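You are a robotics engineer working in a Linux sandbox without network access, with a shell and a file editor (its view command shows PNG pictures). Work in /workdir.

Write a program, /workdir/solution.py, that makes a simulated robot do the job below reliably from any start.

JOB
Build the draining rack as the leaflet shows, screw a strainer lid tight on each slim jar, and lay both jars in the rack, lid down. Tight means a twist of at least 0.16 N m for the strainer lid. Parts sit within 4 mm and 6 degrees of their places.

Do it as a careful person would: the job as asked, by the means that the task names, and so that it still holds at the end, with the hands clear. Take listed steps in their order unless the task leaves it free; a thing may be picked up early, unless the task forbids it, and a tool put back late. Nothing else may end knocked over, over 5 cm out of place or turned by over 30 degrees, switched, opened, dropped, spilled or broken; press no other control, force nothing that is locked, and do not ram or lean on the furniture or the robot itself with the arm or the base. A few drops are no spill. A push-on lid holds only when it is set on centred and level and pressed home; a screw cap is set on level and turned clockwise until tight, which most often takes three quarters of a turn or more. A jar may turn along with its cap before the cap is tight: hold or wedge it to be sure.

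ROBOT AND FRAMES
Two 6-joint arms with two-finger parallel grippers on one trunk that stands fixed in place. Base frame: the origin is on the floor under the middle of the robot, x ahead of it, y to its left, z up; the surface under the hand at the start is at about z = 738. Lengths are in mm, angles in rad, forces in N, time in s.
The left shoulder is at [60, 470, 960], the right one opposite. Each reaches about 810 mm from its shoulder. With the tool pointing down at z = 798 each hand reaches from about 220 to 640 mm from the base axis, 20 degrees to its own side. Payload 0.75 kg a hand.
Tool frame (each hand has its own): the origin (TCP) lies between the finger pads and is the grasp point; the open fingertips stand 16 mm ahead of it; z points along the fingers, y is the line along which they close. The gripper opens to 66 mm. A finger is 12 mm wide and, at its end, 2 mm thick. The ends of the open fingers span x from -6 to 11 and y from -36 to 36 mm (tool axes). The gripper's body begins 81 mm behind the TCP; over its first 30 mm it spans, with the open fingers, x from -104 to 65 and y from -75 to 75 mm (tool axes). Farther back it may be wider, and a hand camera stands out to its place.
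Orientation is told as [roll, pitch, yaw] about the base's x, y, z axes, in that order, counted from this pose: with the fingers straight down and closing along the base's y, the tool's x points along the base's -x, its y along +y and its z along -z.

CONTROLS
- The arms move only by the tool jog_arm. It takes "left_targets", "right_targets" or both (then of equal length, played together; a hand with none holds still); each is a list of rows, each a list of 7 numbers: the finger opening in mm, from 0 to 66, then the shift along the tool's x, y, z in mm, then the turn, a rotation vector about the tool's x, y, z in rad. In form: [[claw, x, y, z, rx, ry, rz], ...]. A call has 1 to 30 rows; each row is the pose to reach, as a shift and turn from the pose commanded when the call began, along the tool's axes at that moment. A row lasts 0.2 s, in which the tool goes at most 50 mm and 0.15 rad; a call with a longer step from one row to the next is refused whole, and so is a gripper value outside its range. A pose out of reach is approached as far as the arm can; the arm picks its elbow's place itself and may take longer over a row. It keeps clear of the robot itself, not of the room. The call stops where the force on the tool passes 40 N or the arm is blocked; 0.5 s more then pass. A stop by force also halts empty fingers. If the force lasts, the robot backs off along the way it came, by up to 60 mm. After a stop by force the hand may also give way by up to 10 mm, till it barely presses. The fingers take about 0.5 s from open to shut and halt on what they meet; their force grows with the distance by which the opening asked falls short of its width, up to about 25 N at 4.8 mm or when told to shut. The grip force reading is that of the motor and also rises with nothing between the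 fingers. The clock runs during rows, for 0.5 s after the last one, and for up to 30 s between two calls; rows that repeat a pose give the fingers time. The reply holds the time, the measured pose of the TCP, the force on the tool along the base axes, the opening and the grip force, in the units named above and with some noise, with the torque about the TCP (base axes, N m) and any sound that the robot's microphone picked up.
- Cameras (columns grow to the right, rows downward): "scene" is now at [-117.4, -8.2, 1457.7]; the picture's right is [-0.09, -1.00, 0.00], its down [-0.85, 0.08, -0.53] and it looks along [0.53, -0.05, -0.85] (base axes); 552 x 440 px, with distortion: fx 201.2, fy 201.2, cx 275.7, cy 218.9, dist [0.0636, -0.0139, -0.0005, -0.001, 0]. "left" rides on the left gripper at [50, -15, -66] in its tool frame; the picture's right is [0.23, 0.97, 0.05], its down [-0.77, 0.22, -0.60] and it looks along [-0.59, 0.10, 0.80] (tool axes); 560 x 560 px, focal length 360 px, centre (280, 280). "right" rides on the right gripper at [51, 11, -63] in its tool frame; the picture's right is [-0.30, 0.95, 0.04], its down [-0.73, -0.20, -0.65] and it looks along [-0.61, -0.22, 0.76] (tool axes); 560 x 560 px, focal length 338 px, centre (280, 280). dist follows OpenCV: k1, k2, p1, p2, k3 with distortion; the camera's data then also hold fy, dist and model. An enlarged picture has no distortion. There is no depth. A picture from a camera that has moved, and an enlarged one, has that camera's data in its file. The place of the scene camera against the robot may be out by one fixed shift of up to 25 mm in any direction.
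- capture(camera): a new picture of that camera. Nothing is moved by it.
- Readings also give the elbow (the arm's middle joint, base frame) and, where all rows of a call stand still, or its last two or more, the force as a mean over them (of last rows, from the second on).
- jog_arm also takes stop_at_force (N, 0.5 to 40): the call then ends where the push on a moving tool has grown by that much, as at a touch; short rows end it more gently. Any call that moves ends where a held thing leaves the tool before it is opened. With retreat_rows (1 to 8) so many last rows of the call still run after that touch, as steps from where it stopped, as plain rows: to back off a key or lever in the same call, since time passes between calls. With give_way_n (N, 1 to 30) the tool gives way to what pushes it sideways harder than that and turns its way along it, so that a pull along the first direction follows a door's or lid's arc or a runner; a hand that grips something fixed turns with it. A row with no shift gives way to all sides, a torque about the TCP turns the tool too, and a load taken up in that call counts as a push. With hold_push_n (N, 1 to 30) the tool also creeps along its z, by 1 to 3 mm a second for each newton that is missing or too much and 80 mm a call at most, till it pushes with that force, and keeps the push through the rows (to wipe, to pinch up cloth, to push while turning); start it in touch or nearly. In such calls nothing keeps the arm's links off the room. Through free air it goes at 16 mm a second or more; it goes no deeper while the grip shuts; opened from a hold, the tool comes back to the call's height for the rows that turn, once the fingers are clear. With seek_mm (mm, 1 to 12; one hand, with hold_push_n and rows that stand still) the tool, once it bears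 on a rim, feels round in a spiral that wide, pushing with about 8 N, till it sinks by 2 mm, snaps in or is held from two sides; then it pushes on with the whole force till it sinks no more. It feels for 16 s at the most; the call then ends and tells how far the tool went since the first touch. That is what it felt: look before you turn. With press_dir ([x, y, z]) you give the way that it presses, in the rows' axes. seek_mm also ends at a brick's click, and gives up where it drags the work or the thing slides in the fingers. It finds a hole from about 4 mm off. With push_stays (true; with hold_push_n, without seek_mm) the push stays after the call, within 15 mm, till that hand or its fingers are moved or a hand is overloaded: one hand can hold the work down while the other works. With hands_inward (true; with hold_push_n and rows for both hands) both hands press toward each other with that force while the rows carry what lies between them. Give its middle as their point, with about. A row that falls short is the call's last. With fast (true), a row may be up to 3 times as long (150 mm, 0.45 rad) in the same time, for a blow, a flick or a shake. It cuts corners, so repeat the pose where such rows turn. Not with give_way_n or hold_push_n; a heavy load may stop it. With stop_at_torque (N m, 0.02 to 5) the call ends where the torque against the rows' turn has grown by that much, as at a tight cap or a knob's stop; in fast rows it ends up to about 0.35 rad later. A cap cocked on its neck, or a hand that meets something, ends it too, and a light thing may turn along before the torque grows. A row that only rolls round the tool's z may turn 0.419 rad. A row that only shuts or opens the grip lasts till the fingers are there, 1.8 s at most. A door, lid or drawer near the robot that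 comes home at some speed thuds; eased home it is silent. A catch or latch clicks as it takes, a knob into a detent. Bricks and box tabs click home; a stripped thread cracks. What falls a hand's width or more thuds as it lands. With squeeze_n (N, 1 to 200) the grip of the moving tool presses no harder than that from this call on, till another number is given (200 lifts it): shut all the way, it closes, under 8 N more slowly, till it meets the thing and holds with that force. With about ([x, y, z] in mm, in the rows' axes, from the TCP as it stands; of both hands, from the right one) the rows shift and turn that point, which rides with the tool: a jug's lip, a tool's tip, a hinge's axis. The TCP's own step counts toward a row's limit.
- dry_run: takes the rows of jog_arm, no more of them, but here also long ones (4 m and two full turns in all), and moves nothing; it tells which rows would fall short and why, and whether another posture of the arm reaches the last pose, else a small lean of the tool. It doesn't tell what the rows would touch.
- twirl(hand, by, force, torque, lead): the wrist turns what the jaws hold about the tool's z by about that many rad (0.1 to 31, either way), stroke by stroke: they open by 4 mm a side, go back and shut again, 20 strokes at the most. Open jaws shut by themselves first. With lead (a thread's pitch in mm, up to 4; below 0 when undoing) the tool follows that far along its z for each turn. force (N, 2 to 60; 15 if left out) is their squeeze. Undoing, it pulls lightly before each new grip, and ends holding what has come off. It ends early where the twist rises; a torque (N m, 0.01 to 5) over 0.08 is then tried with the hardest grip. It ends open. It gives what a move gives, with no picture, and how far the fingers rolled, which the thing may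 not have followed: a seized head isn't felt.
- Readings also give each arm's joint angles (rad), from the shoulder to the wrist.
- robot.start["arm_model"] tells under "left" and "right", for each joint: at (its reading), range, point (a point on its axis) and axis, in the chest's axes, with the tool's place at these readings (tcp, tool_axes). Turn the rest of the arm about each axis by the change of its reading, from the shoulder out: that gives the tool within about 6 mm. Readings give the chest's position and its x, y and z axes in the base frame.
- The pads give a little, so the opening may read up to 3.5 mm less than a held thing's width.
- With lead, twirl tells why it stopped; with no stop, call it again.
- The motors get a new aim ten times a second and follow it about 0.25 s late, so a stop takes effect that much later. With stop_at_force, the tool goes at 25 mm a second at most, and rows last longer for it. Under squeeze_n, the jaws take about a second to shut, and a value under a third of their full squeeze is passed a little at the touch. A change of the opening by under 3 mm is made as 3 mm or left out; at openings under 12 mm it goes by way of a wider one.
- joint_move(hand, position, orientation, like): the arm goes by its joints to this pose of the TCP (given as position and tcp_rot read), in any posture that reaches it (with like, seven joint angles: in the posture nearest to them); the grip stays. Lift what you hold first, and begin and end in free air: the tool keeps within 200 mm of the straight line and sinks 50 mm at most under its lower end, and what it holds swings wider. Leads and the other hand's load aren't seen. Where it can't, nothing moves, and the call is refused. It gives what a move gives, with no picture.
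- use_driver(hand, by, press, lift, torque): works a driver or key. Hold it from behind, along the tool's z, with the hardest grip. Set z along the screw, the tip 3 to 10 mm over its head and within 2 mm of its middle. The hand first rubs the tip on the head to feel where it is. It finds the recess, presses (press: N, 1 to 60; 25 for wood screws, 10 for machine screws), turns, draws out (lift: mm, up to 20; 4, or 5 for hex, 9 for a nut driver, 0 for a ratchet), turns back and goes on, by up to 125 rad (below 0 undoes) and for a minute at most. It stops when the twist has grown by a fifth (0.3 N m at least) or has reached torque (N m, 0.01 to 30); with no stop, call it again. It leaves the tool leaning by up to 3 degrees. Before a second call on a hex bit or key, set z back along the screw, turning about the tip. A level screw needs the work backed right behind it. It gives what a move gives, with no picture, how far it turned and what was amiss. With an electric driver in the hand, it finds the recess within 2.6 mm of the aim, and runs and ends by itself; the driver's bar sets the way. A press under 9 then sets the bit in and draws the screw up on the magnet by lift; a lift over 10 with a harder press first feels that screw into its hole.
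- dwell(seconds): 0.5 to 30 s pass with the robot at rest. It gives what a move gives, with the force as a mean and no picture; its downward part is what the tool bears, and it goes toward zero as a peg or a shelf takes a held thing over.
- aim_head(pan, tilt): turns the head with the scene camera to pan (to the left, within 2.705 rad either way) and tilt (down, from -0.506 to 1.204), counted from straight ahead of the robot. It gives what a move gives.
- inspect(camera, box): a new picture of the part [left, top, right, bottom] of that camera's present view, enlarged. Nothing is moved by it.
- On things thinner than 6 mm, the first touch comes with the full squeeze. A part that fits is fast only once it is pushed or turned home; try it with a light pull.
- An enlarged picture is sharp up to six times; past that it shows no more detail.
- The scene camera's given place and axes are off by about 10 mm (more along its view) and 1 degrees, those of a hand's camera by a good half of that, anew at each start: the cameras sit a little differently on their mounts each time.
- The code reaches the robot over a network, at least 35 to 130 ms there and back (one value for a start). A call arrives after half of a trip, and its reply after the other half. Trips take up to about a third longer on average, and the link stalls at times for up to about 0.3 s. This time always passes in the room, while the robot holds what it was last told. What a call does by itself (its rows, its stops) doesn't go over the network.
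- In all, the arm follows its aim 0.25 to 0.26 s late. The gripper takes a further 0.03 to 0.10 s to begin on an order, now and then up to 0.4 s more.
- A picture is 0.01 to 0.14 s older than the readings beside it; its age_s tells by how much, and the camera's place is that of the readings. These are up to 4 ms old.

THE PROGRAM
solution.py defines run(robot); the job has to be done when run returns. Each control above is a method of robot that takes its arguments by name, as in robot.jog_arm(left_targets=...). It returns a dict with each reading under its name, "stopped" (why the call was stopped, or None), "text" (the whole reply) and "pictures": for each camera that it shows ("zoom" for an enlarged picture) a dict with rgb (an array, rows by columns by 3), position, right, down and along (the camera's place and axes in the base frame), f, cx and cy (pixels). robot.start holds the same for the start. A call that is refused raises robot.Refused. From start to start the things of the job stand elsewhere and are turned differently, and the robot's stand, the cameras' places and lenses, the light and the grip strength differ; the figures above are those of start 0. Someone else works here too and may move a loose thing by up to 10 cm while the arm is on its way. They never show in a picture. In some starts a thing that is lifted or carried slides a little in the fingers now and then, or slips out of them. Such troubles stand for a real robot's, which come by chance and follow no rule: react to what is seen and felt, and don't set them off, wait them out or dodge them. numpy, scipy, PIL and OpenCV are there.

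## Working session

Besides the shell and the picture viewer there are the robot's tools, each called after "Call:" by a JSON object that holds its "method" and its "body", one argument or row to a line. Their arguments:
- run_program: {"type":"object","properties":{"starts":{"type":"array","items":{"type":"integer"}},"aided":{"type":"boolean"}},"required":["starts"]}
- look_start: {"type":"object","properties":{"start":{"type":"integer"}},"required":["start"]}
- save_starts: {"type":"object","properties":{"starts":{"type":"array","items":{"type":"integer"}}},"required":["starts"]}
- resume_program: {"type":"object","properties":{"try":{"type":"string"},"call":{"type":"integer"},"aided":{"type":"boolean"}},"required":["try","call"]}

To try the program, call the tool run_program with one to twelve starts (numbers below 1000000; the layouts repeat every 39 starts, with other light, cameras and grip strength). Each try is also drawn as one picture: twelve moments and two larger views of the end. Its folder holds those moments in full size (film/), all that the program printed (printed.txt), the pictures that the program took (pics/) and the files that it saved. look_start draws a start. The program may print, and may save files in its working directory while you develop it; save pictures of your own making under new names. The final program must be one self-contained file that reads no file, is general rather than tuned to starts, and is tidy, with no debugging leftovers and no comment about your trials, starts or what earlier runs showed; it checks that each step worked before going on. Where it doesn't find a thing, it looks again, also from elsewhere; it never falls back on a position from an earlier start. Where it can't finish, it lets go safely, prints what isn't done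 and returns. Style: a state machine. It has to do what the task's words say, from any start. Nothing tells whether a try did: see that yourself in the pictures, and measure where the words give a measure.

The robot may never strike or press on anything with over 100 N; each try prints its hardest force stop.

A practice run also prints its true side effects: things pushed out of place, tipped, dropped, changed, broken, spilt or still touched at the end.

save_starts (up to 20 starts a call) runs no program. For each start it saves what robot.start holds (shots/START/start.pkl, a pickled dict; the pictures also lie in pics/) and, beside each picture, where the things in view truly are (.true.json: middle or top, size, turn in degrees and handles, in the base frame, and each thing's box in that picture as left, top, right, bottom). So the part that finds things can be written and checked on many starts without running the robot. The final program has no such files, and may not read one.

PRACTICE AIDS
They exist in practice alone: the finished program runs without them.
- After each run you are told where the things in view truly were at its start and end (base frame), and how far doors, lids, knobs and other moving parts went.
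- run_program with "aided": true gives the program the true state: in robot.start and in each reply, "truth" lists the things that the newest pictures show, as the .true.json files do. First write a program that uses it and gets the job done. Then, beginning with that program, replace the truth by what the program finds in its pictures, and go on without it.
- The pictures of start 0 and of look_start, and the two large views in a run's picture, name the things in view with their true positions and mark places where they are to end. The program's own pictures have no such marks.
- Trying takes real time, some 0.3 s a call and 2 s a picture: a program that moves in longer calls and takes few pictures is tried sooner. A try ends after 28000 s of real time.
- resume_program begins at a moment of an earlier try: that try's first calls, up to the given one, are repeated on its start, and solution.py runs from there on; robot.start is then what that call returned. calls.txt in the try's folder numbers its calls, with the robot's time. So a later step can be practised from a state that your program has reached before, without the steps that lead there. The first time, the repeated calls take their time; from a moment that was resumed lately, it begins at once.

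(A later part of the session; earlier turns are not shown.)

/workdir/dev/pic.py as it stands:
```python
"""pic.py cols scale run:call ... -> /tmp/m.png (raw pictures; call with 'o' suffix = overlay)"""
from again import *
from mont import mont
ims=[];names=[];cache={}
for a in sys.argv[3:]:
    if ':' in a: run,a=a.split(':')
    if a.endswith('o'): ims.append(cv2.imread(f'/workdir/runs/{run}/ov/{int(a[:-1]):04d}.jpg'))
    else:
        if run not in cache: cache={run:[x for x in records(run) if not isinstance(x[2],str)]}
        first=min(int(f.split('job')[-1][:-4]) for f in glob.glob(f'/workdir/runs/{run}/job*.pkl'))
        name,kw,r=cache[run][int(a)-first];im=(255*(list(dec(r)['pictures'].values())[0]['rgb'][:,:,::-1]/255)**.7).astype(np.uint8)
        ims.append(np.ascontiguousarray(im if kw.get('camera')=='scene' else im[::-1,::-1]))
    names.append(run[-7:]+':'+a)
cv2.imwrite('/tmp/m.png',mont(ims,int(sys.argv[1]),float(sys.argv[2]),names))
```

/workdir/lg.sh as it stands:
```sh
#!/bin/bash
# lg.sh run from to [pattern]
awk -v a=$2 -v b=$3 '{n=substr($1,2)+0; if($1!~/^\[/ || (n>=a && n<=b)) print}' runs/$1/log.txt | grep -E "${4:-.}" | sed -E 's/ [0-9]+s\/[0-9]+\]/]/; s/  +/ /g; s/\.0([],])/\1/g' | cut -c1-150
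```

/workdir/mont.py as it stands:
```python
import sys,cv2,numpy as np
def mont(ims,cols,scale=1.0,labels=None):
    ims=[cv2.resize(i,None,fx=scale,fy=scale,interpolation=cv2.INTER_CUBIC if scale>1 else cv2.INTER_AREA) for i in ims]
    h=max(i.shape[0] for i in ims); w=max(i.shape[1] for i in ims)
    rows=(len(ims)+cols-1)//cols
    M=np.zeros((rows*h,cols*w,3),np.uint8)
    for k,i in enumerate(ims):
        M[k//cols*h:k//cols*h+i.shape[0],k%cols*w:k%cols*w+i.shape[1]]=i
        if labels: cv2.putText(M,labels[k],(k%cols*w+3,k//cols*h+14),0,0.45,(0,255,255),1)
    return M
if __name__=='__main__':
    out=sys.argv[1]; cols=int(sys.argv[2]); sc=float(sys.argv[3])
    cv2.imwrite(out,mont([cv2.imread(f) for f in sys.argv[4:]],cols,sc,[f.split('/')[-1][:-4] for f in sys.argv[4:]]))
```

Call:
{"method": "run_program", "body": {
  "starts": [0,1,2,3,4,5,6,7,8,9,10,11],
  "aided": true
}}

```text
start 0: the program ran to its end; ended at 977 s after 704 calls; force stops 0; side effects: none; picture: runs/020_start0/film.png
truly, at the start (base frame, mm): rack base middle [529.0, -7.0, 748.0], turned -89.0 degrees; rack rail middle [496.0, 246.0, 765.0], turned -2.0 degrees; rack rail middle [551.0, 244.0, 765.0], turned -2.0 degrees; rack rail middle [606.0, 242.0, 765.0], turned -2.0 degrees; rack side middle [546.0, -400.0, 797.0], turned 92.0 degrees; slim jar middle [590.0, -212.0, 800.0], turned -135.0 degrees; rack side middle [560.0, -434.0, 797.0], turned 92.0 degrees; slim jar middle [588.0, -316.0, 800.0], turned -58.0 degrees; strainer lid middle [486.0, -209.0, 754.0], turned -109.0 degrees; strainer lid middle [500.0, -322.0, 754.0], turned -127.0 degrees; jar board middle [555.0, -320.0, 749.0], turned -88.0 degrees; rail board middle [551.0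, 244.0, 752.0], turned -92.0 degrees
truly, at the end (base frame, mm): rack base middle [299.0, -48.0, 748.0], turned 92.0 degrees; rack rail middle [335.0, -49.0, 784.0], turned 2.0 degrees; rack rail middle [282.0, -48.0, 801.0], turned 2.0 degrees; rack rail middle [247.0, -50.0, 836.0], turned 2.0 degrees; rack side middle [297.0, -138.0, 795.0], turned 92.0 degrees; slim jar middle [290.0, -9.0, 838.0], turned -112.0 degrees; rack side middle [291.0, 42.0, 795.0], turned 92.0 degrees; slim jar middle [293.0, -85.0, 838.0], turned -27.0 degrees; strainer lid middle [328.0, -84.0, 802.0], turned -44.0 degrees; strainer lid middle [326.0, -8.0, 802.0], turned 157.0 degrees; jar board middle [555.0, -320.0, 749.0], turned -88.0 degrees; rail board middle [549.0, 244.0, 752.0], turned -92.0 degrees
hold_jar: the jar is not where it was
The rack is built, and both jars lie in it with their lids tight.

start 1: the program ran to its end; ended at 1094 s after 760 calls; force stops 0; side effects: none; picture: runs/020_start1/film.png
truly, at the start (base frame, mm): rack base middle [510.0, -45.0, 751.0], turned 173.0 degrees; rack rail middle [461.0, 211.0, 768.0], turned -9.0 degrees; rack rail middle [516.0, 203.0, 768.0], turned -23.0 degrees; rack rail middle [570.0, 195.0, 768.0], turned -9.0 degrees; rack side middle [492.0, -432.0, 800.0], turned 85.0 degrees; slim jar middle [536.0, -263.0, 803.0], turned -91.0 degrees; rack side middle [489.0, -477.0, 800.0], turned 85.0 degrees; slim jar middle [543.0, -384.0, 803.0], turned 131.0 degrees; strainer lid middle [450.0, -276.0, 757.0], turned 179.0 degrees; strainer lid middle [437.0, -377.0, 757.0], turned -95.0 degrees; jar board middle [498.0, -363.0, 752.0], turned -95.0 degrees; rail board middle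 [515.0, 203.0, 755.0], turned -99.0 degrees
truly, at the end (base frame, mm): rack base middle [311.0, -52.0, 751.0], turned 89.0 degrees; rack rail middle [347.0, -51.0, 787.0], turned -1.0 degrees; rack rail middle [293.0, -50.0, 804.0], turned 179.0 degrees; rack rail middle [258.0, -52.0, 840.0], turned 179.0 degrees; rack side middle [306.0, 39.0, 798.0], turned 89.0 degrees; slim jar middle [303.0, -91.0, 841.0], turned 63.0 degrees; rack side middle [304.0, -142.0, 798.0], turned 89.0 degrees; slim jar middle [303.0, -12.0, 841.0], turned -36.0 degrees; strainer lid middle [338.0, -91.0, 806.0], turned 72.0 degrees; strainer lid middle [338.0, -12.0, 805.0], turned 105.0 degrees; jar board middle [498.0, -363.0, 752.0], turned -94.0 degrees; rail board middle [515.0, 203.0, 755.0], turned -99.0 degrees
The rack is built, and both jars lie in it with their lids tight.

start 2: the program ran to its end; ended at 2810 s after 1570 calls; force stops 0; side effects: none; picture: runs/020_start2/film.png
truly, at the start (base frame, mm): rack base middle [437.0, -12.0, 743.0], turned 85.0 degrees; rack rail middle [453.0, 250.0, 760.0], turned -1.0 degrees; rack rail middle [508.0, 249.0, 760.0], turned -1.0 degrees; rack rail middle [563.0, 248.0, 760.0], turned 179.0 degrees; rack side middle [526.0, -356.0, 792.0], turned 95.0 degrees; slim jar middle [572.0, -197.0, 795.0], turned -105.0 degrees; rack side middle [523.0, -402.0, 792.0], turned -86.0 degrees; slim jar middle [554.0, -288.0, 795.0], turned -18.0 degrees; strainer lid middle [473.0, -232.0, 749.0], turned 76.0 degrees; strainer lid middle [478.0, -314.0, 749.0], turned -3.0 degrees; jar board middle [521.0, -303.0, 744.0], turned -91.0 degrees; rail board middle [507.0, 249.0, 747.0], turned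 -91.0 degrees
truly, at the end (base frame, mm): rack base middle [320.0, -42.0, 743.0], turned 92.0 degrees; rack rail middle [354.0, -42.0, 779.0], turned 2.0 degrees; rack rail middle [267.0, -45.0, 831.0], turned 3.0 degrees; rack rail middle [302.0, -42.0, 796.0], turned -177.0 degrees; rack side middle [317.0, -132.0, 790.0], turned 92.0 degrees; slim jar middle [572.0, -197.0, 795.0], turned -105.0 degrees; rack side middle [309.0, 48.0, 790.0], turned 93.0 degrees; slim jar middle [531.0, -102.0, 761.0], turned -150.0 degrees; strainer lid middle [473.0, -232.0, 749.0], turned 76.0 degrees; strainer lid middle [478.0, -314.0, 749.0], turned -3.0 degrees; jar board middle [522.0, -304.0, 744.0], turned -92.0 degrees; rail board middle [508.0, 249.0, 747.0], turned -91.0 degrees
stand_jar: stopped in row 5 (right hand): the held thing left the tool; the commanded pose is now the measured one
take_jar: the jar is not where it was
search: a jar is nowhere to be seen
search: a jar is nowhere to be seen
search: a jar is nowhere to be seen
search: a jar is nowhere to be seen
search: a jar is nowhere to be seen
search: a jar is nowhere to be seen
search: a jar is nowhere to be seen
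search: a jar is nowhere to be seen
search: a jar is nowhere to be seen
search: a jar is nowhere to be seen
search: a jar is nowhere to be seen
search: a jar is nowhere to be seen
search: a jar is nowhere to be seen
Not done: lids, jars

start 3: the program ran to its end; ended at 1365 s after 885 calls; force stops 9, the hardest at 46 N; side effects: dr lid1 is still touched; picture: runs/020_start3/film.png
truly, at the start (base frame, mm): rack base middle [534.0, -78.0, 751.0], turned 0.0 degrees; rack rail middle [484.0, 236.0, 768.0], turned -4.0 degrees; rack rail middle [539.0, 232.0, 768.0], turned -4.0 degrees; rack rail middle [594.0, 229.0, 768.0], turned -4.0 degrees; rack side middle [525.0, -392.0, 801.0], turned 98.0 degrees; slim jar middle [525.0, -228.0, 803.0], turned 97.0 degrees; rack side middle [507.0, -441.0, 801.0], turned 93.0 degrees; slim jar middle [547.0, -304.0, 803.0], turned -164.0 degrees; strainer lid middle [430.0, -250.0, 757.0], turned 166.0 degrees; strainer lid middle [456.0, -331.0, 757.0], turned -92.0 degrees; jar board middle [497.0, -340.0, 752.0], turned -83.0 degrees
truly, at the end (base frame, mm): rack base middle [303.0, -45.0, 751.0], turned 94.0 degrees; rack rail middle [285.0, -48.0, 805.0], turned 4.0 degrees; rack rail middle [338.0, -40.0, 788.0], turned 4.0 degrees; rack rail middle [250.0, -51.0, 840.0], turned 4.0 degrees; rack side middle [303.0, -136.0, 799.0], turned 94.0 degrees; slim jar middle [471.0, -88.0, 795.0], turned 110.0 degrees; rack side middle [290.0, 43.0, 799.0], turned 94.0 degrees; slim jar middle [323.0, -242.0, 795.0], turned -169.0 degrees; strainer lid middle [323.0, -242.0, 845.0], turned -139.0 degrees; strainer lid middle [298.0, -467.0, 1003.0], turned -68.0 degrees; jar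 board middle [497.0, -340.0, 752.0], turned -83.0 degrees; rail board middle [539.0, 232.0, 755.0], turned -93.0 degrees
set_lid: the lid does not go onto the neck
set_lid: the lid does not go onto the neck
put_down: stopped in row 4 (left hand): the arm was blocked; the commanded pose is now the measured one
put_down: stopped in row 19 (right hand): the force on the tool passed its limit at 40 N (the readings are from after the stop); the commanded pose is now the measured one
put_down: stopped in row 8 (right hand): the force on the tool passed its limit at 42 N (the readings are from after the stop); the commanded pose is now the measured one
put_down: stopped in row 10 (right hand): the force on the tool passed its limit at 45 N (the readings are from after the stop); the commanded pose is now the measured one
put_down: stopped in row 11 (right hand): the force on the tool passed its limit at 44 N (the readings are from after the stop); the commanded pose is now the measured one
put_down: stopped in row 11 (right hand): the force on the tool passed its limit at 45 N (the readings are from after the stop); the commanded pose is now the measured one
put_down: stopped in row 10 (right hand): the force on the tool passed its limit at 44 N (the readings are from after the stop); the commanded pose is now the measured one
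put_down: stopped in row 10 (right hand): the force on the tool passed its limit at 45 N (the readings are from after the stop); the commanded pose is now the measured one
put_down: stopped in row 11 (right hand): the force on the tool passed its limit at 44 N (the readings are from after the stop); the commanded pose is now the measured one
put_down: stopped in row 11 (right hand): the force on the tool passed its limit at 46 N (the readings are from after the stop); the commanded pose is now the measured one
Not done: lids, jars

start 4: the program ran to its end; ended at 509 s after 383 calls; force stops 0; side effects: none; picture: runs/020_start4/film.png
truly, at the start (base frame, mm): rack base middle [450.0, -3.0, 760.0], turned -77.0 degrees; rack rail middle [392.0, 263.0, 777.0], turned 9.0 degrees; rack rail middle [446.0, 271.0, 777.0], turned 9.0 degrees; rack rail middle [500.0, 280.0, 777.0], turned 9.0 degrees; rack side middle [503.0, -384.0, 809.0], turned 83.0 degrees; slim jar middle [549.0, -211.0, 812.0], turned 126.0 degrees; rack side middle [485.0, -400.0, 809.0], turned 82.0 degrees; slim jar middle [528.0, -321.0, 812.0], turned -70.0 degrees; strainer lid middle [478.0, -197.0, 766.0], turned 53.0 degrees; strainer lid middle [466.0, -289.0, 766.0], turned -106.0 degrees; jar board middle [506.0, -300.0, 761.0], turned -97.0 degrees; rail board middle [445.0, 271.0, 764.0], turned -81.0 degrees
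truly, at the end (base frame, mm): rack base middle [300.0, -53.0, 760.0], turned 90.0 degrees; rack rail middle [392.0, 263.0, 777.0], turned 9.0 degrees; rack rail middle [446.0, 271.0, 777.0], turned 9.0 degrees; rack rail middle [500.0, 280.0, 777.0], turned 9.0 degrees; rack side middle [294.0, -143.0, 807.0], turned 90.0 degrees; slim jar middle [549.0, -211.0, 812.0], turned 126.0 degrees; rack side middle [480.0, -436.0, 769.0], turned -97.0 degrees; slim jar middle [528.0, -321.0, 812.0], turned -70.0 degrees; strainer lid middle [478.0, -197.0, 766.0], turned 53.0 degrees; strainer lid middle [466.0, -289.0, 766.0], turned -106.0 degrees; rail board middle [445.0, 271.0, 764.0], turned -81.0 degrees; jar board middle [506.0, -300.0, 761.0], turned -97.0 degrees
draw_base: the base is not where it was
take_side: the side is not where it was
take_side: the side is not where it was
take_side: the side is not where it was
take_side: the side is not where it was
take_side: the side is not where it was
take_side: the side is not where it was
take_side: the side is not where it was
take_side: the side is not where it was
Not done: sides, rails, lids, jars

start 5: the program ran to its end; ended at 2849 s after 1637 calls; force stops 0; side effects: none; picture: runs/020_start5/film.png
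truly, at the start (base frame, mm): rack base middle [558.0, -7.0, 751.0], turned -102.0 degrees; rack rail middle [452.0, 274.0, 768.0], turned -16.0 degrees; rack rail middle [505.0, 259.0, 768.0], turned -3.0 degrees; rack rail middle [558.0, 244.0, 768.0], turned -16.0 degrees; rack side middle [565.0, -386.0, 801.0], turned 108.0 degrees; slim jar middle [550.0, -212.0, 803.0], turned -149.0 degrees; rack side middle [569.0, -415.0, 801.0], turned 103.0 degrees; slim jar middle [596.0, -285.0, 803.0], turned -124.0 degrees; strainer lid middle [464.0, -224.0, 757.0], turned 46.0 degrees; strainer lid middle [490.0, -302.0, 757.0], turned 91.0 degrees; jar board middle [543.0, -303.0, 752.0], turned -77.0 degrees; rail board middle [504.0, 259.0, 755.0], turned -106.0 degrees
truly, at the end (base frame, mm): rack base middle [299.0, -35.0, 751.0], turned 92.0 degrees; rack rail middle [305.0, -62.0, 780.0], turned 21.0 degrees; rack rail middle [350.0, -76.0, 763.0], turned -162.0 degrees; rack rail middle [249.0, -55.0, 840.0], turned -179.0 degrees; rack side middle [295.0, 36.0, 799.0], turned 90.0 degrees; slim jar middle [368.0, -232.0, 795.0], turned -148.0 degrees; rack side middle [297.0, -128.0, 799.0], turned 92.0 degrees; slim jar middle [249.0, -293.0, 770.0], turned -4.0 degrees; strainer lid middle [368.0, -232.0, 845.0], turned 110.0 degrees; strainer lid middle [246.0, -343.0, 770.0], turned 177.0 degrees; rail board middle [504.0, 259.0, 755.0], turned -105.0 degrees; jar board middle [543.0, -303.0, 752.0], turned -77.0 degrees
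hold_jar: the jar is not where it was
lay_jar: the jar does not go down into its bay
lay_jar: the jar does not go down into its bay
lay_jar: the jar does not go down into its bay
lay_jar: the jar does not go down into its bay
lay_jar: the jar does not go down into its bay
lay_jar: the jar does not go down into its bay
lay_jar: the jar does not go down into its bay
search: a closed jar is nowhere to be seen
search: a closed jar is nowhere to be seen
search: a closed jar is nowhere to be seen
search: a closed jar is nowhere to be seen
search: a closed jar is nowhere to be seen
search: a closed jar is nowhere to be seen
search: a closed jar is nowhere to be seen
Not done: sides, rails, lids, jars

start 6: the program ran to its end; ended at 3731 s after 1852 calls; force stops 1, the hardest at 43 N; side effects: none; picture: runs/020_start6/film.png
truly, at the start (base frame, mm): rack base middle [548.0, -11.0, 752.0], turned 9.0 degrees; rack rail middle [472.0, 274.0, 764.0], turned 157.0 degrees; rack rail middle [550.0, 273.0, 769.0], turned 0.0 degrees; rack rail middle [612.0, 286.0, 764.0], turned 178.0 degrees; rack side middle [586.0, -342.0, 801.0], turned 101.0 degrees; slim jar middle [612.0, -182.0, 804.0], turned -18.0 degrees; rack side middle [606.0, -365.0, 801.0], turned 111.0 degrees; slim jar middle [592.0, -259.0, 804.0], turned -173.0 degrees; strainer lid middle [507.0, -179.0, 758.0], turned 16.0 degrees; strainer lid middle [515.0, -276.0, 758.0], turned 102.0 degrees; jar board middle [572.0, -274.0, 753.0], turned -79.0 degrees; rail board middle [550.0, 273.0, 756.0], turned -90.0 degrees
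truly, at the end (base frame, mm): rack base middle [343.0, -48.0, 752.0], turned 91.0 degrees; rack rail middle [302.0, 194.0, 753.0], turned 81.0 degrees; rack rail middle [379.0, -44.0, 788.0], turned 1.0 degrees; rack rail middle [290.0, -45.0, 840.0], turned 1.0 degrees; rack side middle [336.0, 41.0, 799.0], turned 91.0 degrees; slim jar middle [332.0, 0.0, 837.0], turned 90.0 degrees; rack side middle [339.0, -138.0, 799.0], turned 91.0 degrees; slim jar middle [372.0, -229.0, 796.0], turned -174.0 degrees; strainer lid middle [372.0, -229.0, 846.0], turned 82.0 degrees; strainer lid middle [361.0, 10.0, 798.0], turned -102.0 degrees; rail board middle [550.0, 273.0, 756.0], turned -90.0 degrees; jar board middle [572.0, -274.0, 753.0], turned -79.0 degrees
lay_rail: the rail does not go down into its notches
put_down: stopped in row 7 (left hand): the force on the tool passed its limit at 43 N (the readings are from after the stop); the commanded pose is now the measured one
search: a rail is nowhere to be seen
search: a rail is nowhere to be seen
search: a rail is nowhere to be seen
search: stopped in row 7 (left hand): the held thing left the tool; the commanded pose is now the measured one
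search: a rail is nowhere to be seen
search: a rail is nowhere to be seen
search: a rail is nowhere to be seen
search: a rail is nowhere to be seen
search: a rail is nowhere to be seen
search: a rail is nowhere to be seen
search: a rail is nowhere to be seen
search: a rail is nowhere to be seen
search: a rail is nowhere to be seen
Not done: rails, lids, jars

start 7: the program ran to its end; ended at 2728 s after 1475 calls; force stops 0; side effects: none; picture: runs/020_start7/film.png
truly, at the start (base frame, mm): rack base middle [424.0, -46.0, 744.0], turned 180.0 degrees; rack rail middle [510.0, 239.0, 761.0], turned 2.0 degrees; rack rail middle [565.0, 240.0, 761.0], turned 2.0 degrees; rack rail middle [620.0, 242.0, 761.0], turned 2.0 degrees; rack side middle [551.0, -389.0, 794.0], turned 90.0 degrees; slim jar middle [604.0, -214.0, 796.0], turned -103.0 degrees; rack side middle [551.0, -434.0, 794.0], turned 90.0 degrees; slim jar middle [589.0, -305.0, 796.0], turned -4.0 degrees; strainer lid middle [505.0, -247.0, 750.0], turned -131.0 degrees; strainer lid middle [513.0, -332.0, 750.0], turned 21.0 degrees; jar board middle [551.0, -319.0, 745.0], turned -90.0 degrees
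truly, at the end (base frame, mm): rack base middle [305.0, -53.0, 744.0], turned 88.0 degrees; rack rail middle [287.0, -47.0, 798.0], turned 178.0 degrees; rack rail middle [340.0, -50.0, 781.0], turned -2.0 degrees; rack rail middle [252.0, -47.0, 833.0], turned -2.0 degrees; rack side middle [302.0, 39.0, 792.0], turned 88.0 degrees; slim jar middle [300.0, -9.0, 833.0], turned 144.0 degrees; rack side middle [295.0, -140.0, 792.0], turned 88.0 degrees; slim jar middle [298.0, -115.0, 838.0], turned -60.0 degrees; strainer lid middle [333.0, -111.0, 803.0], turned -4.0 degrees; strainer lid middle [334.0, -3.0, 797.0], turned -57.0 degrees; jar board middle [551.0, -319.0, 745.0], turned -90.0 degrees; rail board middle [564.0, 240.0, 748.0], turned -89.0 degrees
stand_jar: the jar is not where the hand should have it
stand_jar: the jar is not where the hand should have it
stand_jar: the jar is not where the hand should have it
stand_jar: the jar is not where the hand should have it
stand_jar: the jar is not where the hand should have it
hold_jar: the jar is not where it was
finish: not everything has stayed in place
take_rail: the fingers did not close on the rail
search: a rail is nowhere to be seen
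search: a rail is nowhere to be seen
search: a rail is nowhere to be seen
search: a rail is nowhere to be seen
search: a rail is nowhere to be seen
search: a rail is nowhere to be seen
search: a rail is nowhere to be seen
Not done: sides, rails, lids, jars

start 8: the program ran to its end; ended at 983 s after 728 calls; force stops 0; side effects: none; picture: runs/020_start8/film.png
truly, at the start (base frame, mm): rack base middle [517.0, -23.0, 742.0], turned -99.0 degrees; rack rail middle [517.0, 237.0, 759.0], turned -1.0 degrees; rack rail middle [572.0, 236.0, 759.0], turned -1.0 degrees; rack rail middle [627.0, 236.0, 759.0], turned -1.0 degrees; rack side middle [577.0, -389.0, 792.0], turned 94.0 degrees; slim jar middle [606.0, -200.0, 794.0], turned -138.0 degrees; rack side middle [571.0, -421.0, 792.0], turned 91.0 degrees; slim jar middle [629.0, -307.0, 794.0], turned 150.0 degrees; strainer lid middle [506.0, -221.0, 748.0], turned 78.0 degrees; strainer lid middle [518.0, -331.0, 748.0], turned 152.0 degrees; jar board middle [570.0, -306.0, 743.0], turned -89.0 degrees
truly, at the end (base frame, mm): rack base middle [298.0, -49.0, 742.0], turned 92.0 degrees; rack rail middle [334.0, -47.0, 779.0], turned 2.0 degrees; rack rail middle [281.0, -51.0, 795.0], turned 2.0 degrees; rack rail middle [245.0, -52.0, 831.0], turned -178.0 degrees; rack side middle [295.0, -139.0, 790.0], turned 92.0 degrees; slim jar middle [292.0, -88.0, 832.0], turned 76.0 degrees; rack side middle [290.0, 41.0, 790.0], turned 92.0 degrees; slim jar middle [289.0, -10.0, 832.0], turned -54.0 degrees; strainer lid middle [327.0, -87.0, 797.0], turned 172.0 degrees; strainer lid middle [324.0, -9.0, 797.0], turned -136.0 degrees; jar board middle [570.0, -306.0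, 743.0], turned -89.0 degrees; rail board middle [570.0, 236.0, 746.0], turned -91.0 degrees
The rack is built, and both jars lie in it with their lids tight.

start 9: the program ran to its end; ended at 1082 s after 780 calls; force stops 0; side effects: dr rail2 is still touched; picture: runs/020_start9/film.png
truly, at the start (base frame, mm): rack base middle [545.0, -9.0, 746.0], turned -9.0 degrees; rack rail middle [470.0, 290.0, 763.0], turned -18.0 degrees; rack rail middle [522.0, 273.0, 763.0], turned -18.0 degrees; rack rail middle [574.0, 256.0, 763.0], turned -18.0 degrees; rack side middle [493.0, -368.0, 795.0], turned 81.0 degrees; slim jar middle [554.0, -223.0, 798.0], turned 28.0 degrees; rack side middle [510.0, -399.0, 795.0], turned 72.0 degrees; slim jar middle [530.0, -309.0, 798.0], turned 133.0 degrees; strainer lid middle [463.0, -189.0, 752.0], turned 101.0 degrees; strainer lid middle [453.0, -269.0, 752.0], turned 24.0 degrees; jar board middle [504.0, -299.0, 747.0], turned -99.0 degrees
truly, at the end (base frame, mm): rack base middle [318.0, -44.0, 746.0], turned 93.0 degrees; rack rail middle [354.0, -40.0, 782.0], turned 3.0 degrees; rack rail middle [301.0, -44.0, 799.0], turned -177.0 degrees; rack rail middle [264.0, -42.0, 861.0], turned -177.0 degrees; rack side middle [307.0, 49.0, 793.0], turned 93.0 degrees; slim jar middle [313.0, -4.0, 839.0], turned 50.0 degrees; rack side middle [317.0, -131.0, 793.0], turned 93.0 degrees; slim jar middle [318.0, -83.0, 840.0], turned -177.0 degrees; strainer lid middle [343.0, -82.0, 796.0], turned 141.0 degrees; strainer lid middle [338.0, -2.0, 796.0], turned -11.0 degrees; jar board middle [504.0, -299.0, 747.0], turned -99.0 degrees; rail board middle [521.0, 273.0, 750.0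], turned -108.0 degrees
draw_base: the base is not where it was
stand_jar: the jar is not where the hand should have it
hold_jar: the jar is not where it was
finish: not everything has stayed in place
take_rail: the rail is not where it was
take_rail: the fingers did not close on the rail
EXC y", line 1700, in rail_seat
    a, b = [apply(side.place, (0, y, z - 0.3)) for side in slotted(scene).values()]
                  ^^^^^^^^^^
AttributeError: 'NoneType' object has no attribute 'place'

start 10: the program ran to its end; ended at 1139 s after 817 calls; force stops 0; side effects: none; picture: runs/020_start10/film.png
truly, at the start (base frame, mm): rack base middle [538.0, 40.0, 754.0], turned -85.0 degrees; rack rail middle [462.0, 296.0, 771.0], turned -177.0 degrees; rack rail middle [517.0, 299.0, 771.0], turned -165.0 degrees; rack rail middle [572.0, 302.0, 771.0], turned 3.0 degrees; rack side middle [547.0, -343.0, 804.0], turned 89.0 degrees; slim jar middle [592.0, -192.0, 806.0], turned 176.0 degrees; rack side middle [525.0, -377.0, 804.0], turned 91.0 degrees; slim jar middle [580.0, -297.0, 806.0], turned 27.0 degrees; strainer lid middle [506.0, -196.0, 760.0], turned 23.0 degrees; strainer lid middle [500.0, -292.0, 760.0], turned -175.0 degrees; jar board middle [548.0, -273.0, 755.0], turned -91.0 degrees; rail board middle [517.0, 299.0, 758.0], turned -87.0 degrees
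truly, at the end (base frame, mm): rack base middle [305.0, -50.0, 754.0], turned 88.0 degrees; rack rail middle [287.0, -46.0, 808.0], turned 178.0 degrees; rack rail middle [251.0, -51.0, 843.0], turned 178.0 degrees; rack rail middle [340.0, -53.0, 791.0], turned -2.0 degrees; rack side middle [296.0, -139.0, 802.0], turned 88.0 degrees; slim jar middle [297.0, -10.0, 844.0], turned -86.0 degrees; rack side middle [301.0, 40.0, 802.0], turned 88.0 degrees; slim jar middle [295.0, -89.0, 844.0], turned -93.0 degrees; strainer lid middle [330.0, -90.0, 809.0], turned -137.0 degrees; strainer lid middle [333.0, -11.0, 809.0], turned -147.0 degrees; rail board middle [518.0, 299.0, 758.0], turned -87.0 degrees; jar board middle [548.0, -273.0, 755.0], turned -91.0 degrees
take_side: the side is not where it was
stand_jar: the jar is not where the hand should have it
hold_jar: the jar is not where it was
The rack is built, and both jars lie in it with their lids tight.

start 11: the program ran to its end; ended at 992 s after 727 calls; force stops 0; side effects: none; picture: runs/020_start11/film.png
truly, at the start (base frame, mm): rack base middle [450.0, 41.0, 755.0], turned -176.0 degrees; rack rail middle [478.0, 320.0, 772.0], turned 2.0 degrees; rack rail middle [533.0, 322.0, 772.0], turned 2.0 degrees; rack rail middle [587.0, 324.0, 772.0], turned 2.0 degrees; rack side middle [591.0, -292.0, 805.0], turned 111.0 degrees; slim jar middle [573.0, -92.0, 807.0], turned 177.0 degrees; rack side middle [599.0, -323.0, 805.0], turned 108.0 degrees; slim jar middle [601.0, -210.0, 807.0], turned 25.0 degrees; strainer lid middle [508.0, -129.0, 761.0], turned -107.0 degrees; strainer lid middle [530.0, -221.0, 761.0], turned -89.0 degrees; jar board middle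 [563.0, -214.0, 756.0], turned -72.0 degrees; rail board middle [532.0, 322.0, 759.0], turned -88.0 degrees
truly, at the end (base frame, mm): rack base middle [296.0, -48.0, 755.0], turned 91.0 degrees; rack rail middle [243.0, -48.0, 844.0], turned 1.0 degrees; rack rail middle [279.0, -49.0, 808.0], turned 1.0 degrees; rack rail middle [332.0, -48.0, 791.0], turned 1.0 degrees; rack side middle [289.0, 42.0, 803.0], turned 91.0 degrees; slim jar middle [289.0, -87.0, 845.0], turned 104.0 degrees; rack side middle [292.0, -138.0, 803.0], turned 91.0 degrees; slim jar middle [288.0, -8.0, 845.0], turned 81.0 degrees; strainer lid middle [323.0, -8.0, 810.0], turned -148.0 degrees; strainer lid middle [324.0, -86.0, 810.0], turned -71.0 degrees; rail board middle [532.0, 322.0, 759.0], turned -88.0 degrees
take_jar: the jar is not where the hand should have it
stand_jar: the jar is not where the hand should have it
stand_jar: the jar is not where the hand should have it
stand_jar: the jar is not where the hand should have it
stand_jar: the jar is not where the hand should have it
The rack is built, and both jars lie in it with their lids tight.
```

```bash
cd /workdir; for s in 0 2 3 4 ; do echo == $s; ./lg.sh 020_start$s 0 9999 'PRINT|MOVED|SLID|SHIFTED|REFUTED|LOST|Error' | cut -c1-130 | head -22; done
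```

```text
== 0
[71] SHIFTED base [-2.1 3.5 0. 0. 0.2 0.3]
[74] SHIFTED base [-5.2 -2.6 0.1 -0. 0.1 3.7]
[77] SHIFTED base [-4. -1.8 0. 0. -0.1 2.6]
[111] SHIFTED base [-1.1 -5.3 0. -0. -0.1 -1.9]
[151] SLID side [-0.6 8. -3. 7.3 -0.2 0.7]
[199] SLID side [-0.7 4.2 -5.5 4.6 1. 0.4]
[399] MOVED jar [447, -85, 797] -> [449, -84, 792] -58.0 0
[404] REFUTED jar right
[405] LOST jar [448.13 -84.41 737.1 ]
[405] PRINT hold_jar: the jar is not where it was
[408] MOVED jar [449, -84, 792] -> [438, -30, 792] -56.0 0
[416] REFUTED jar scene
[419] SHIFTED jar [ 4.6 -0.3 -5.4 0.1 0.1 0. ]
[511] MOVED jar [371, -230, 798] -> [372, -231, 792] -55.0 0
[511] MOVED lid [371, -229, 848] -> [372, -231, 842] -40.0 0
[537] MOVED jar [449, -84, 799] -> [450, -83, 792] -135.0 0
[704] PRINT The rack is built, and both jars lie in it with their lids tight.
== 2
[68] SHIFTED base [-3.4 -5.3 0.3 -0.1 -0. 3.6]
[74] SHIFTED base [ 3.3 2.5 0.2 -0.1 -0. -4.7]
[77] SHIFTED base [ 0.2 -4.1 0.1 -0. 0.2 -0.5]
[184] SLID side [-1.2 -7.1 6.2 -5.4 0.3 -1.4]
[348] SLID jar [ -3.6 0.6 -11.2 -0.6 -0.3 -0.1]
[350] PRINT stand_jar: stopped in row 5 (right hand): the held thing left the tool; the commanded pose is now the measured one
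[351] LOST jar [ 544.89 -290.91 823.35]
[361] REFUTED jar scene
[385] MOVED jar [469, -47, 796] -> [471, -48, 787] -20.0 0
[397] LOST jar [464.86 -54.72 731. ]
[397] PRINT take_jar: the jar is not where it was
[404] MOVED jar [471, -48, 787] -> [531, -102, 761] -150.0 90
[407] REFUTED jar scene
[414] REFUTED jar right
[421] REFUTED jar right
[428] REFUTED jar right
[435] REFUTED jar right
[442] REFUTED jar right
[487] PRINT search: a jar is nowhere to be seen
[497] REFUTED jar scene
[504] REFUTED jar right
[511] REFUTED jar right
== 3
[105] SHIFTED base [ 0.3 -4.7 -0.1 0. 0.1 -0.5]
[215] MOVED side [301, 38, 799] -> [301, 42, 799] 91.0 3
[241] SHIFTED side [-2.1 -1.1 0. 0.3 5.1 -0.4]
[265] SHIFTED side [-2.3 -1.3 0. -0.2 5.5 0.6]
[289] MOVED side [301, 42, 799] -> [300, 39, 799] 91.0 0
[453] MOVED jar [458, -67, 802] -> [460, -67, 795] -165.0 0
[553] MOVED jar [314, -229, 804] -> [323, -242, 795] -169.0 0
[553] MOVED lid [315, -228, 854] -> [323, -242, 845] -139.0 0
[556] SHIFTED closed jar [ 7.9 -11.7 4.4 -0.4 -0. -0.1]
[581] MOVED jar [458, -68, 806] -> [459, -66, 795] 97.0 0
[594] SHIFTED jar [ 2.2 -4.2 4.3 0. -0. -0. ]
[630] SLID lid [ 0.9 -0. 3.6 -8.1 8.9 -0.1]
[650] SLID lid [ 0.2 -0.7 3.5 -7.8 9.7 0. ]
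[655] SLID lid [ -4. -3.8 2.3 -16.4 31.7 0.4]
[671] PRINT set_lid: the lid does not go onto the neck
[677] MOVED side [303, -140, 799] -> [303, -135, 799] 94.0 1
[677] MOVED rail [255, -52, 840] -> [250, -50, 840] 4.0 90
[677] MOVED rail [290, -51, 805] -> [285, -47, 805] 4.0 90
[677] MOVED base [308, -50, 751] -> [303, -45, 751] 94.0 0
[677] MOVED rail [343, -50, 788] -> [338, -40, 788] 4.0 90
[677] MOVED side [300, 39, 799] -> [290, 44, 799] 94.0 0
[680] SHIFTED base [5.1 5.1 0.1 0. 0.1 2.9]
== 4
[96] MOVED base [358, 33, 760] -> [428, 11, 760] 168.0 0
[96] REFUTED base scene
[97] REFUTED base right
[97] LOST base [357.04 29.88 749.86]
[97] PRINT draw_base: the base is not where it was
[107] REFUTED base scene
[222] REFUTED side scene
[223] SHIFTED side [11.1 6.3 -5.6 0. -1.9 -0.7]
[223] LOST side [ 484.41 -382.36 751.66]
[223] PRINT take_side: the side is not where it was
[233] REFUTED side scene
[242] REFUTED side scene
[243] SHIFTED side [-0.7 2.6 -3.1 0.1 1.7 0. ]
[243] LOST side [ 483.65 -381.05 749.59]
[243] PRINT take_side: the side is not where it was
[253] REFUTED side scene
[262] REFUTED side scene
[263] SHIFTED side [-0.7 2.8 -2.7 0. 1.8 0. ]
[263] LOST side [ 483.85 -381.08 749.15]
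[263] PRINT take_side: the side is not where it was
[273] REFUTED side scene
[282] REFUTED side scene
```

```bash
cd /workdir && ./lg.sh 020_start2 330 404 'STATE|PRINT|MOVED|carried|SLID|SHIFTED|REFUTED|LOST|TEXT|match.* jar' | cut -c1-130; sed -n '384,400p' runs/020_start2/calls.txt | cut -c1-150; ./py dev/pic.py 4 0.7 020_start2:347o 348o 349o 385o 393o 394o 396o 397o
```

```text
[332] STATE check
[335] match scene jar n=74 q=0.83 s=0.3 [-0.05 -0.13 -0.02 0.01 -0. 0. ]
[335] match scene jar n=39 q=0.78 s=0.7 [-0.05 -0.19 0.08 0.06 -0.02 -0. ]
[335] STATE take_jar
[338] match scene jar n=141 q=0.77 s=0.1 [ 0.02 0.01 0.05 -0. -0. -0. ]
[339] match right jar n=398 q=0.71 s=0.9 [-0.09 -0.43 0.2 0.07 0.06 -0.16]
[339] match right jar n=397 q=0.70 s=0.2 [-0.37 -0.52 0.61 0.07 0.05 -0.01]
[341] match scene jar n=128 q=0.75 s=0.2 [-0. -0. 0.02 0. 0. 0. ]
[342] match right jar n=397 q=0.68 s=0.4 [-0.28 0.04 0.06 0. 0.03 -0.01]
[342] match right jar n=398 q=0.66 s=0.1 [-0.54 -0.07 0.47 -0.02 0.01 0. ]
[344] match scene jar n=66 q=0.69 s=0.4 [ 0.05 -0.02 0.02 -0.01 -0.02 -0. ]
[344] match scene jar n=71 q=0.71 s=0.4 [-1.2 0.44 1.71 -0.13 0. -0. ]
[345] match right jar n=386 q=0.50 s=0.6 [-0.17 0.07 -0.34 0.06 0.04 -0.08]
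[345] match right jar n=382 q=0.49 s=0.6 [ 2.17 -0.45 -1.16 0.08 0.14 -0.02]
[348] match scene jar n=75 q=0.47 s=1.4 [-0.42 -0.64 -0.15 -0.71 2.59 -0. ]
[348] match scene jar n=101 q=0.73 s=1.9 [ -3.68 0.66 -11.3 -0.64 -0.32 -0.08]
[348] SLID jar [ -3.6 0.6 -11.2 -0.6 -0.3 -0.1]
[349] match right jar n=334 q=0.49 s=2.3 [ 2.88 -1.64 -2.94 0.36 0.56 -0.25]
[349] match right jar n=336 q=0.57 s=1.4 [ 4.5 0.45 -2.57 1.86 -1.07 0.3 ]
[349] STATE stand_jar
[350] PRINT stand_jar: stopped in row 5 (right hand): the held thing left the tool; the commanded pose is now the measured one
[350] STATE recover
[351] LOST jar [ 544.89 -290.91 823.35]
[353] STATE check
[356] match scene jar n=90 q=0.79 s=0.3 [-0.05 -0.14 -0.08 0.01 -0. 0. ]
[356] STATE search
[361] match scene jar n=193 q=0.15 s=1.6 [-1.5 -0.19 -1.82 0.01 0.48 -0.04]
[361] match scene jar n=188 q=0.26 s=2.8 [ -4.4 1.05 -26.55 -0.08 0.21 0.08]
[361] REFUTED jar scene
[361] match scene jar n=97 q=0.84 s=0.2 [ 0.35 -0.18 0.13 0.08 -0.03 0. ]
[361] STATE take_jar
[363] match scene jar n=144 q=0.79 s=0.4 [ 0.85 -0.17 -0.89 0.02 -0.04 0. ]
[364] match right jar n=397 q=0.69 s=0.7 [-0.11 -0.34 0.48 0.02 0.05 -0.07]
[364] match right jar n=397 q=0.69 s=0.3 [-0.39 -0.44 0.77 -0.01 0.14 -0. ]
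[366] match scene jar n=124 q=0.77 s=0.4 [ 0.05 0. 0.02 0.01 -0.01 -0. ]
[367] match right jar n=397 q=0.65 s=0.5 [-0.37 0.11 0.1 0. 0.05 -0. ]
[367] match right jar n=399 q=0.66 s=0.2 [-0.62 0. 0.46 -0.04 0.06 0. ]
[369] match scene jar n=65 q=0.73 s=0.5 [ 0.07 -0.06 -0.02 -0.03 -0.02 -0. ]
[369] match scene jar n=72 q=0.74 s=0.7 [-1.34 0.4 1.8 -0.29 0.11 -0. ]
[370] match right jar n=386 q=0.51 s=0.6 [-0.36 -0.23 -0.37 0.01 0.08 -0.04]
[370] match right jar n=392 q=0.50 s=1.1 [ 0.11 0.56 0.71 0.49 -0.35 -0.04]
[376] carried jar [554, -288, 795] -> [551, -287, 803] -20.0 0
[376] match scene jar n=79 q=0.75 s=0.4 [-0.24 0.01 0.08 -0.25 0.78 0.13]
[376] match scene jar n=78 q=0.76 s=0.4 [-0.97 0.32 1.03 -0.42 0.42 0.4 ]
[377] match right jar n=390 q=0.51 s=2.3 [ 0.35 -0.15 1.44 0.26 0.14 -0.2 ]
[377] match right jar n=386 q=0.50 s=1.0 [0.81 1.2 1.9 1.24 0.81 0.11]
[377] STATE stand_jar
[380] carried jar [551, -287, 803] -> [469, -47, 796] -19.0 1
[380] match scene jar n=47 q=0.49 s=2.1 [-2.11 -1.97 -1.88 -0.51 0.35 0.43]
[380] match scene jar n=48 q=0.52 s=1.8 [-5.62 -1.67 2.88 2.55 -1.27 0.65]
[381] match right jar n=390 q=0.52 s=1.2 [ 0.01 0.29 0.06 -0.05 -0.4 0.01]
[381] match right jar n=393 q=0.54 s=0.4 [ 0.67 0.83 -0.05 0.39 -1. 0.15]
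[384] STATE check
[385] MOVED jar [469, -47, 796] -> [471, -48, 787] -20.0 0
[387] match scene jar n=26 q=0.84 s=0.6 [ 0.18 0. 0.7 0.02 -0.01 0. ]
[387] match scene jar n=50 q=0.45 s=3.3 [-0.26 -5.03 -1.29 -2.53 -0.17 1.62]
[388] match scene jar n=96 q=0.55 s=2.3 [-1.49 -2.57 -1.32 -1.52 1.25 1.02]
[388] match scene jar n=93 q=0.61 s=0.9 [-0.32 -2.31 -1.84 0.3 -0.83 0.26]
[388] STATE take_jar
[390] match scene jar n=130 q=0.57 s=0.5 [ 0.12 -0.13 0.47 -0.03 -0.11 0.47]
[390] match scene jar n=130 q=0.57 s=0.4 [-0.29 -0.07 1.06 -0.01 -0.18 0.45]
[391] match right jar n=396 q=0.67 s=0.7 [-0.02 0.02 -0.3 0.11 0.19 -0.06]
[391] match right jar n=398 q=0.69 s=1.1 [ 0.15 0.45 -0.08 0.61 -0.07 -0.05]
[393] match scene jar n=115 q=0.55 s=0.5 [-0.02 -0.03 0.05 -0.03 0. 0.48]
[393] match scene jar n=115 q=0.55 s=0.5 [-1.18 -0.01 1.61 -0.11 -0.09 0.49]
[394] match right jar n=395 q=0.68 s=0.4 [-0.23 0.16 0.04 0.05 0.02 -0.07]
[394] match right jar n=398 q=0.69 s=0.9 [-0.14 0.51 0.22 0.44 -0.18 0.01]
[396] match scene jar n=61 q=0.47 s=1.0 [-0.12 -0.09 0.04 -0.06 0.04 0.24]
[396] match scene jar n=61 q=0.54 s=1.2 [-0.55 -0.14 0.1 0.58 -0.18 0.19]
[397] match right jar n=390 q=0.49 s=1.6 [ 0.2 1.57 0.9 0.18 -0.13 -0.22]
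[397] match right jar n=394 q=0.56 s=1.8 [ 2.05 1.41 0.76 0.95 -0.18 -0.03]
[397] LOST jar [464.86 -54.72 731. ]
[397] PRINT take_jar: the jar is not where it was
[397] STATE recover
[399] STATE check
[402] match scene jar n=24 q=0.90 s=0.4 [ 0.07 -0.1 0.36 0.02 -0.01 -0. ]
[402] STATE search
[404] MOVED jar [471, -48, 787] -> [531, -102, 761] -150.0 90
384 483.4 s jog_arm
385 483.5 s inspect
386 483.6 s inspect
387 483.6 s inspect
388 484.0 s inspect
389 488.1 s jog_arm
390 488.1 s inspect
391 488.4 s inspect
392 490.0 s jog_arm
393 490.1 s inspect
394 490.2 s inspect
395 493.2 s jog_arm
396 493.2 s inspect
397 493.3 s inspect
398 494.7 s dwell
399 495.7 s dwell
400 495.8 s inspect[ WARN:0@1.084] global loadsave.cpp:275 findDecoder imread_('/workdir/runs/020_start2/ov/0347.jpg'): can't open/read file: check file path/integrity
[ WARN:0@1.090] global loadsave.cpp:275 findDecoder imread_('/workdir/runs/020_start2/ov/0385.jpg'): can't open/read file: check file path/integrity
Traceback (most recent call last):
  File "/workdir/dev/pic.py", line 14, in <module>
    cv2.imwrite('/tmp/m.png',mont(ims,int(sys.argv[1]),float(sys.argv[2]),names))
                             ~~~~^^^^^^^^^^^^^^^^^^^^^^^^^^^^^^^^^^^^^^^^^^^^^^^
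  File "/workdir/mont.py", line 3, in mont
    ims=[cv2.resize(i,None,fx=scale,fy=scale,interpolation=cv2.INTER_CUBIC if scale>1 else cv2.INTER_AREA) for i in ims]
         ~~~~~~~~~~^^^^^^^^^^^^^^^^^^^^^^^^^^^^^^^^^^^^^^^^^^^^^^^^^^^^^^^^^^^^^^^^^^^^^^^^^^^^^^^^^^^^^^^
cv2.error: OpenCV(4.12.0) /io/opencv/modules/imgproc/src/resize.cpp:4208: error: (-215:Assertion failed) !ssize.empty() in function 'resize'
```

```bash
cd /workdir && ./py dev/pic.py 4 0.7 020_start2:345o 348o 349o 380o 381o 388o 390o 397o && echo ok; cat dev/pic.py | head -20; ls runs/020_start2 | head -30 | tr '\n' ' '
```

```text
ok
"""pic.py cols scale run:call ... -> /tmp/m.png (raw pictures; call with 'o' suffix = overlay)"""
from again import *
from mont import mont
ims=[];names=[];cache={}
for a in sys.argv[3:]:
    if ':' in a: run,a=a.split(':')
    if a.endswith('o'): ims.append(cv2.imread(f'/workdir/runs/{run}/ov/{int(a[:-1]):04d}.jpg'))
    else:
        if run not in cache: cache={run:[x for x in records(run) if not isinstance(x[2],str)]}
        first=min(int(f.split('job')[-1][:-4]) for f in glob.glob(f'/workdir/runs/{run}/job*.pkl'))
        name,kw,r=cache[run][int(a)-first];im=(255*(list(dec(r)['pictures'].values())[0]['rgb'][:,:,::-1]/255)**.7).astype(np.uint8)
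        ims.append(np.ascontiguousarray(im if kw.get('camera')=='scene' else im[::-1,::-1]))
    names.append(run[-7:]+':'+a)
cv2.imwrite('/tmp/m.png',mont(ims,int(sys.argv[1]),float(sys.argv[2]),names))
calls.txt film film.png job0.pkl job102.pkl job1027.pkl job1029.pkl job1032.pkl job1117.pkl job1119.pkl job1122.pkl job1207.pkl job1209.pkl job1212.pkl job1297.pkl job1299.pkl job1302.pkl job135.pkl job138.pkl job1387.pkl job1389.pkl job1392.pkl job1477.pkl job1479.pkl job1482.pkl job154.pkl job1567.pkl job195.pkl job198.pkl job214.pkl 
```

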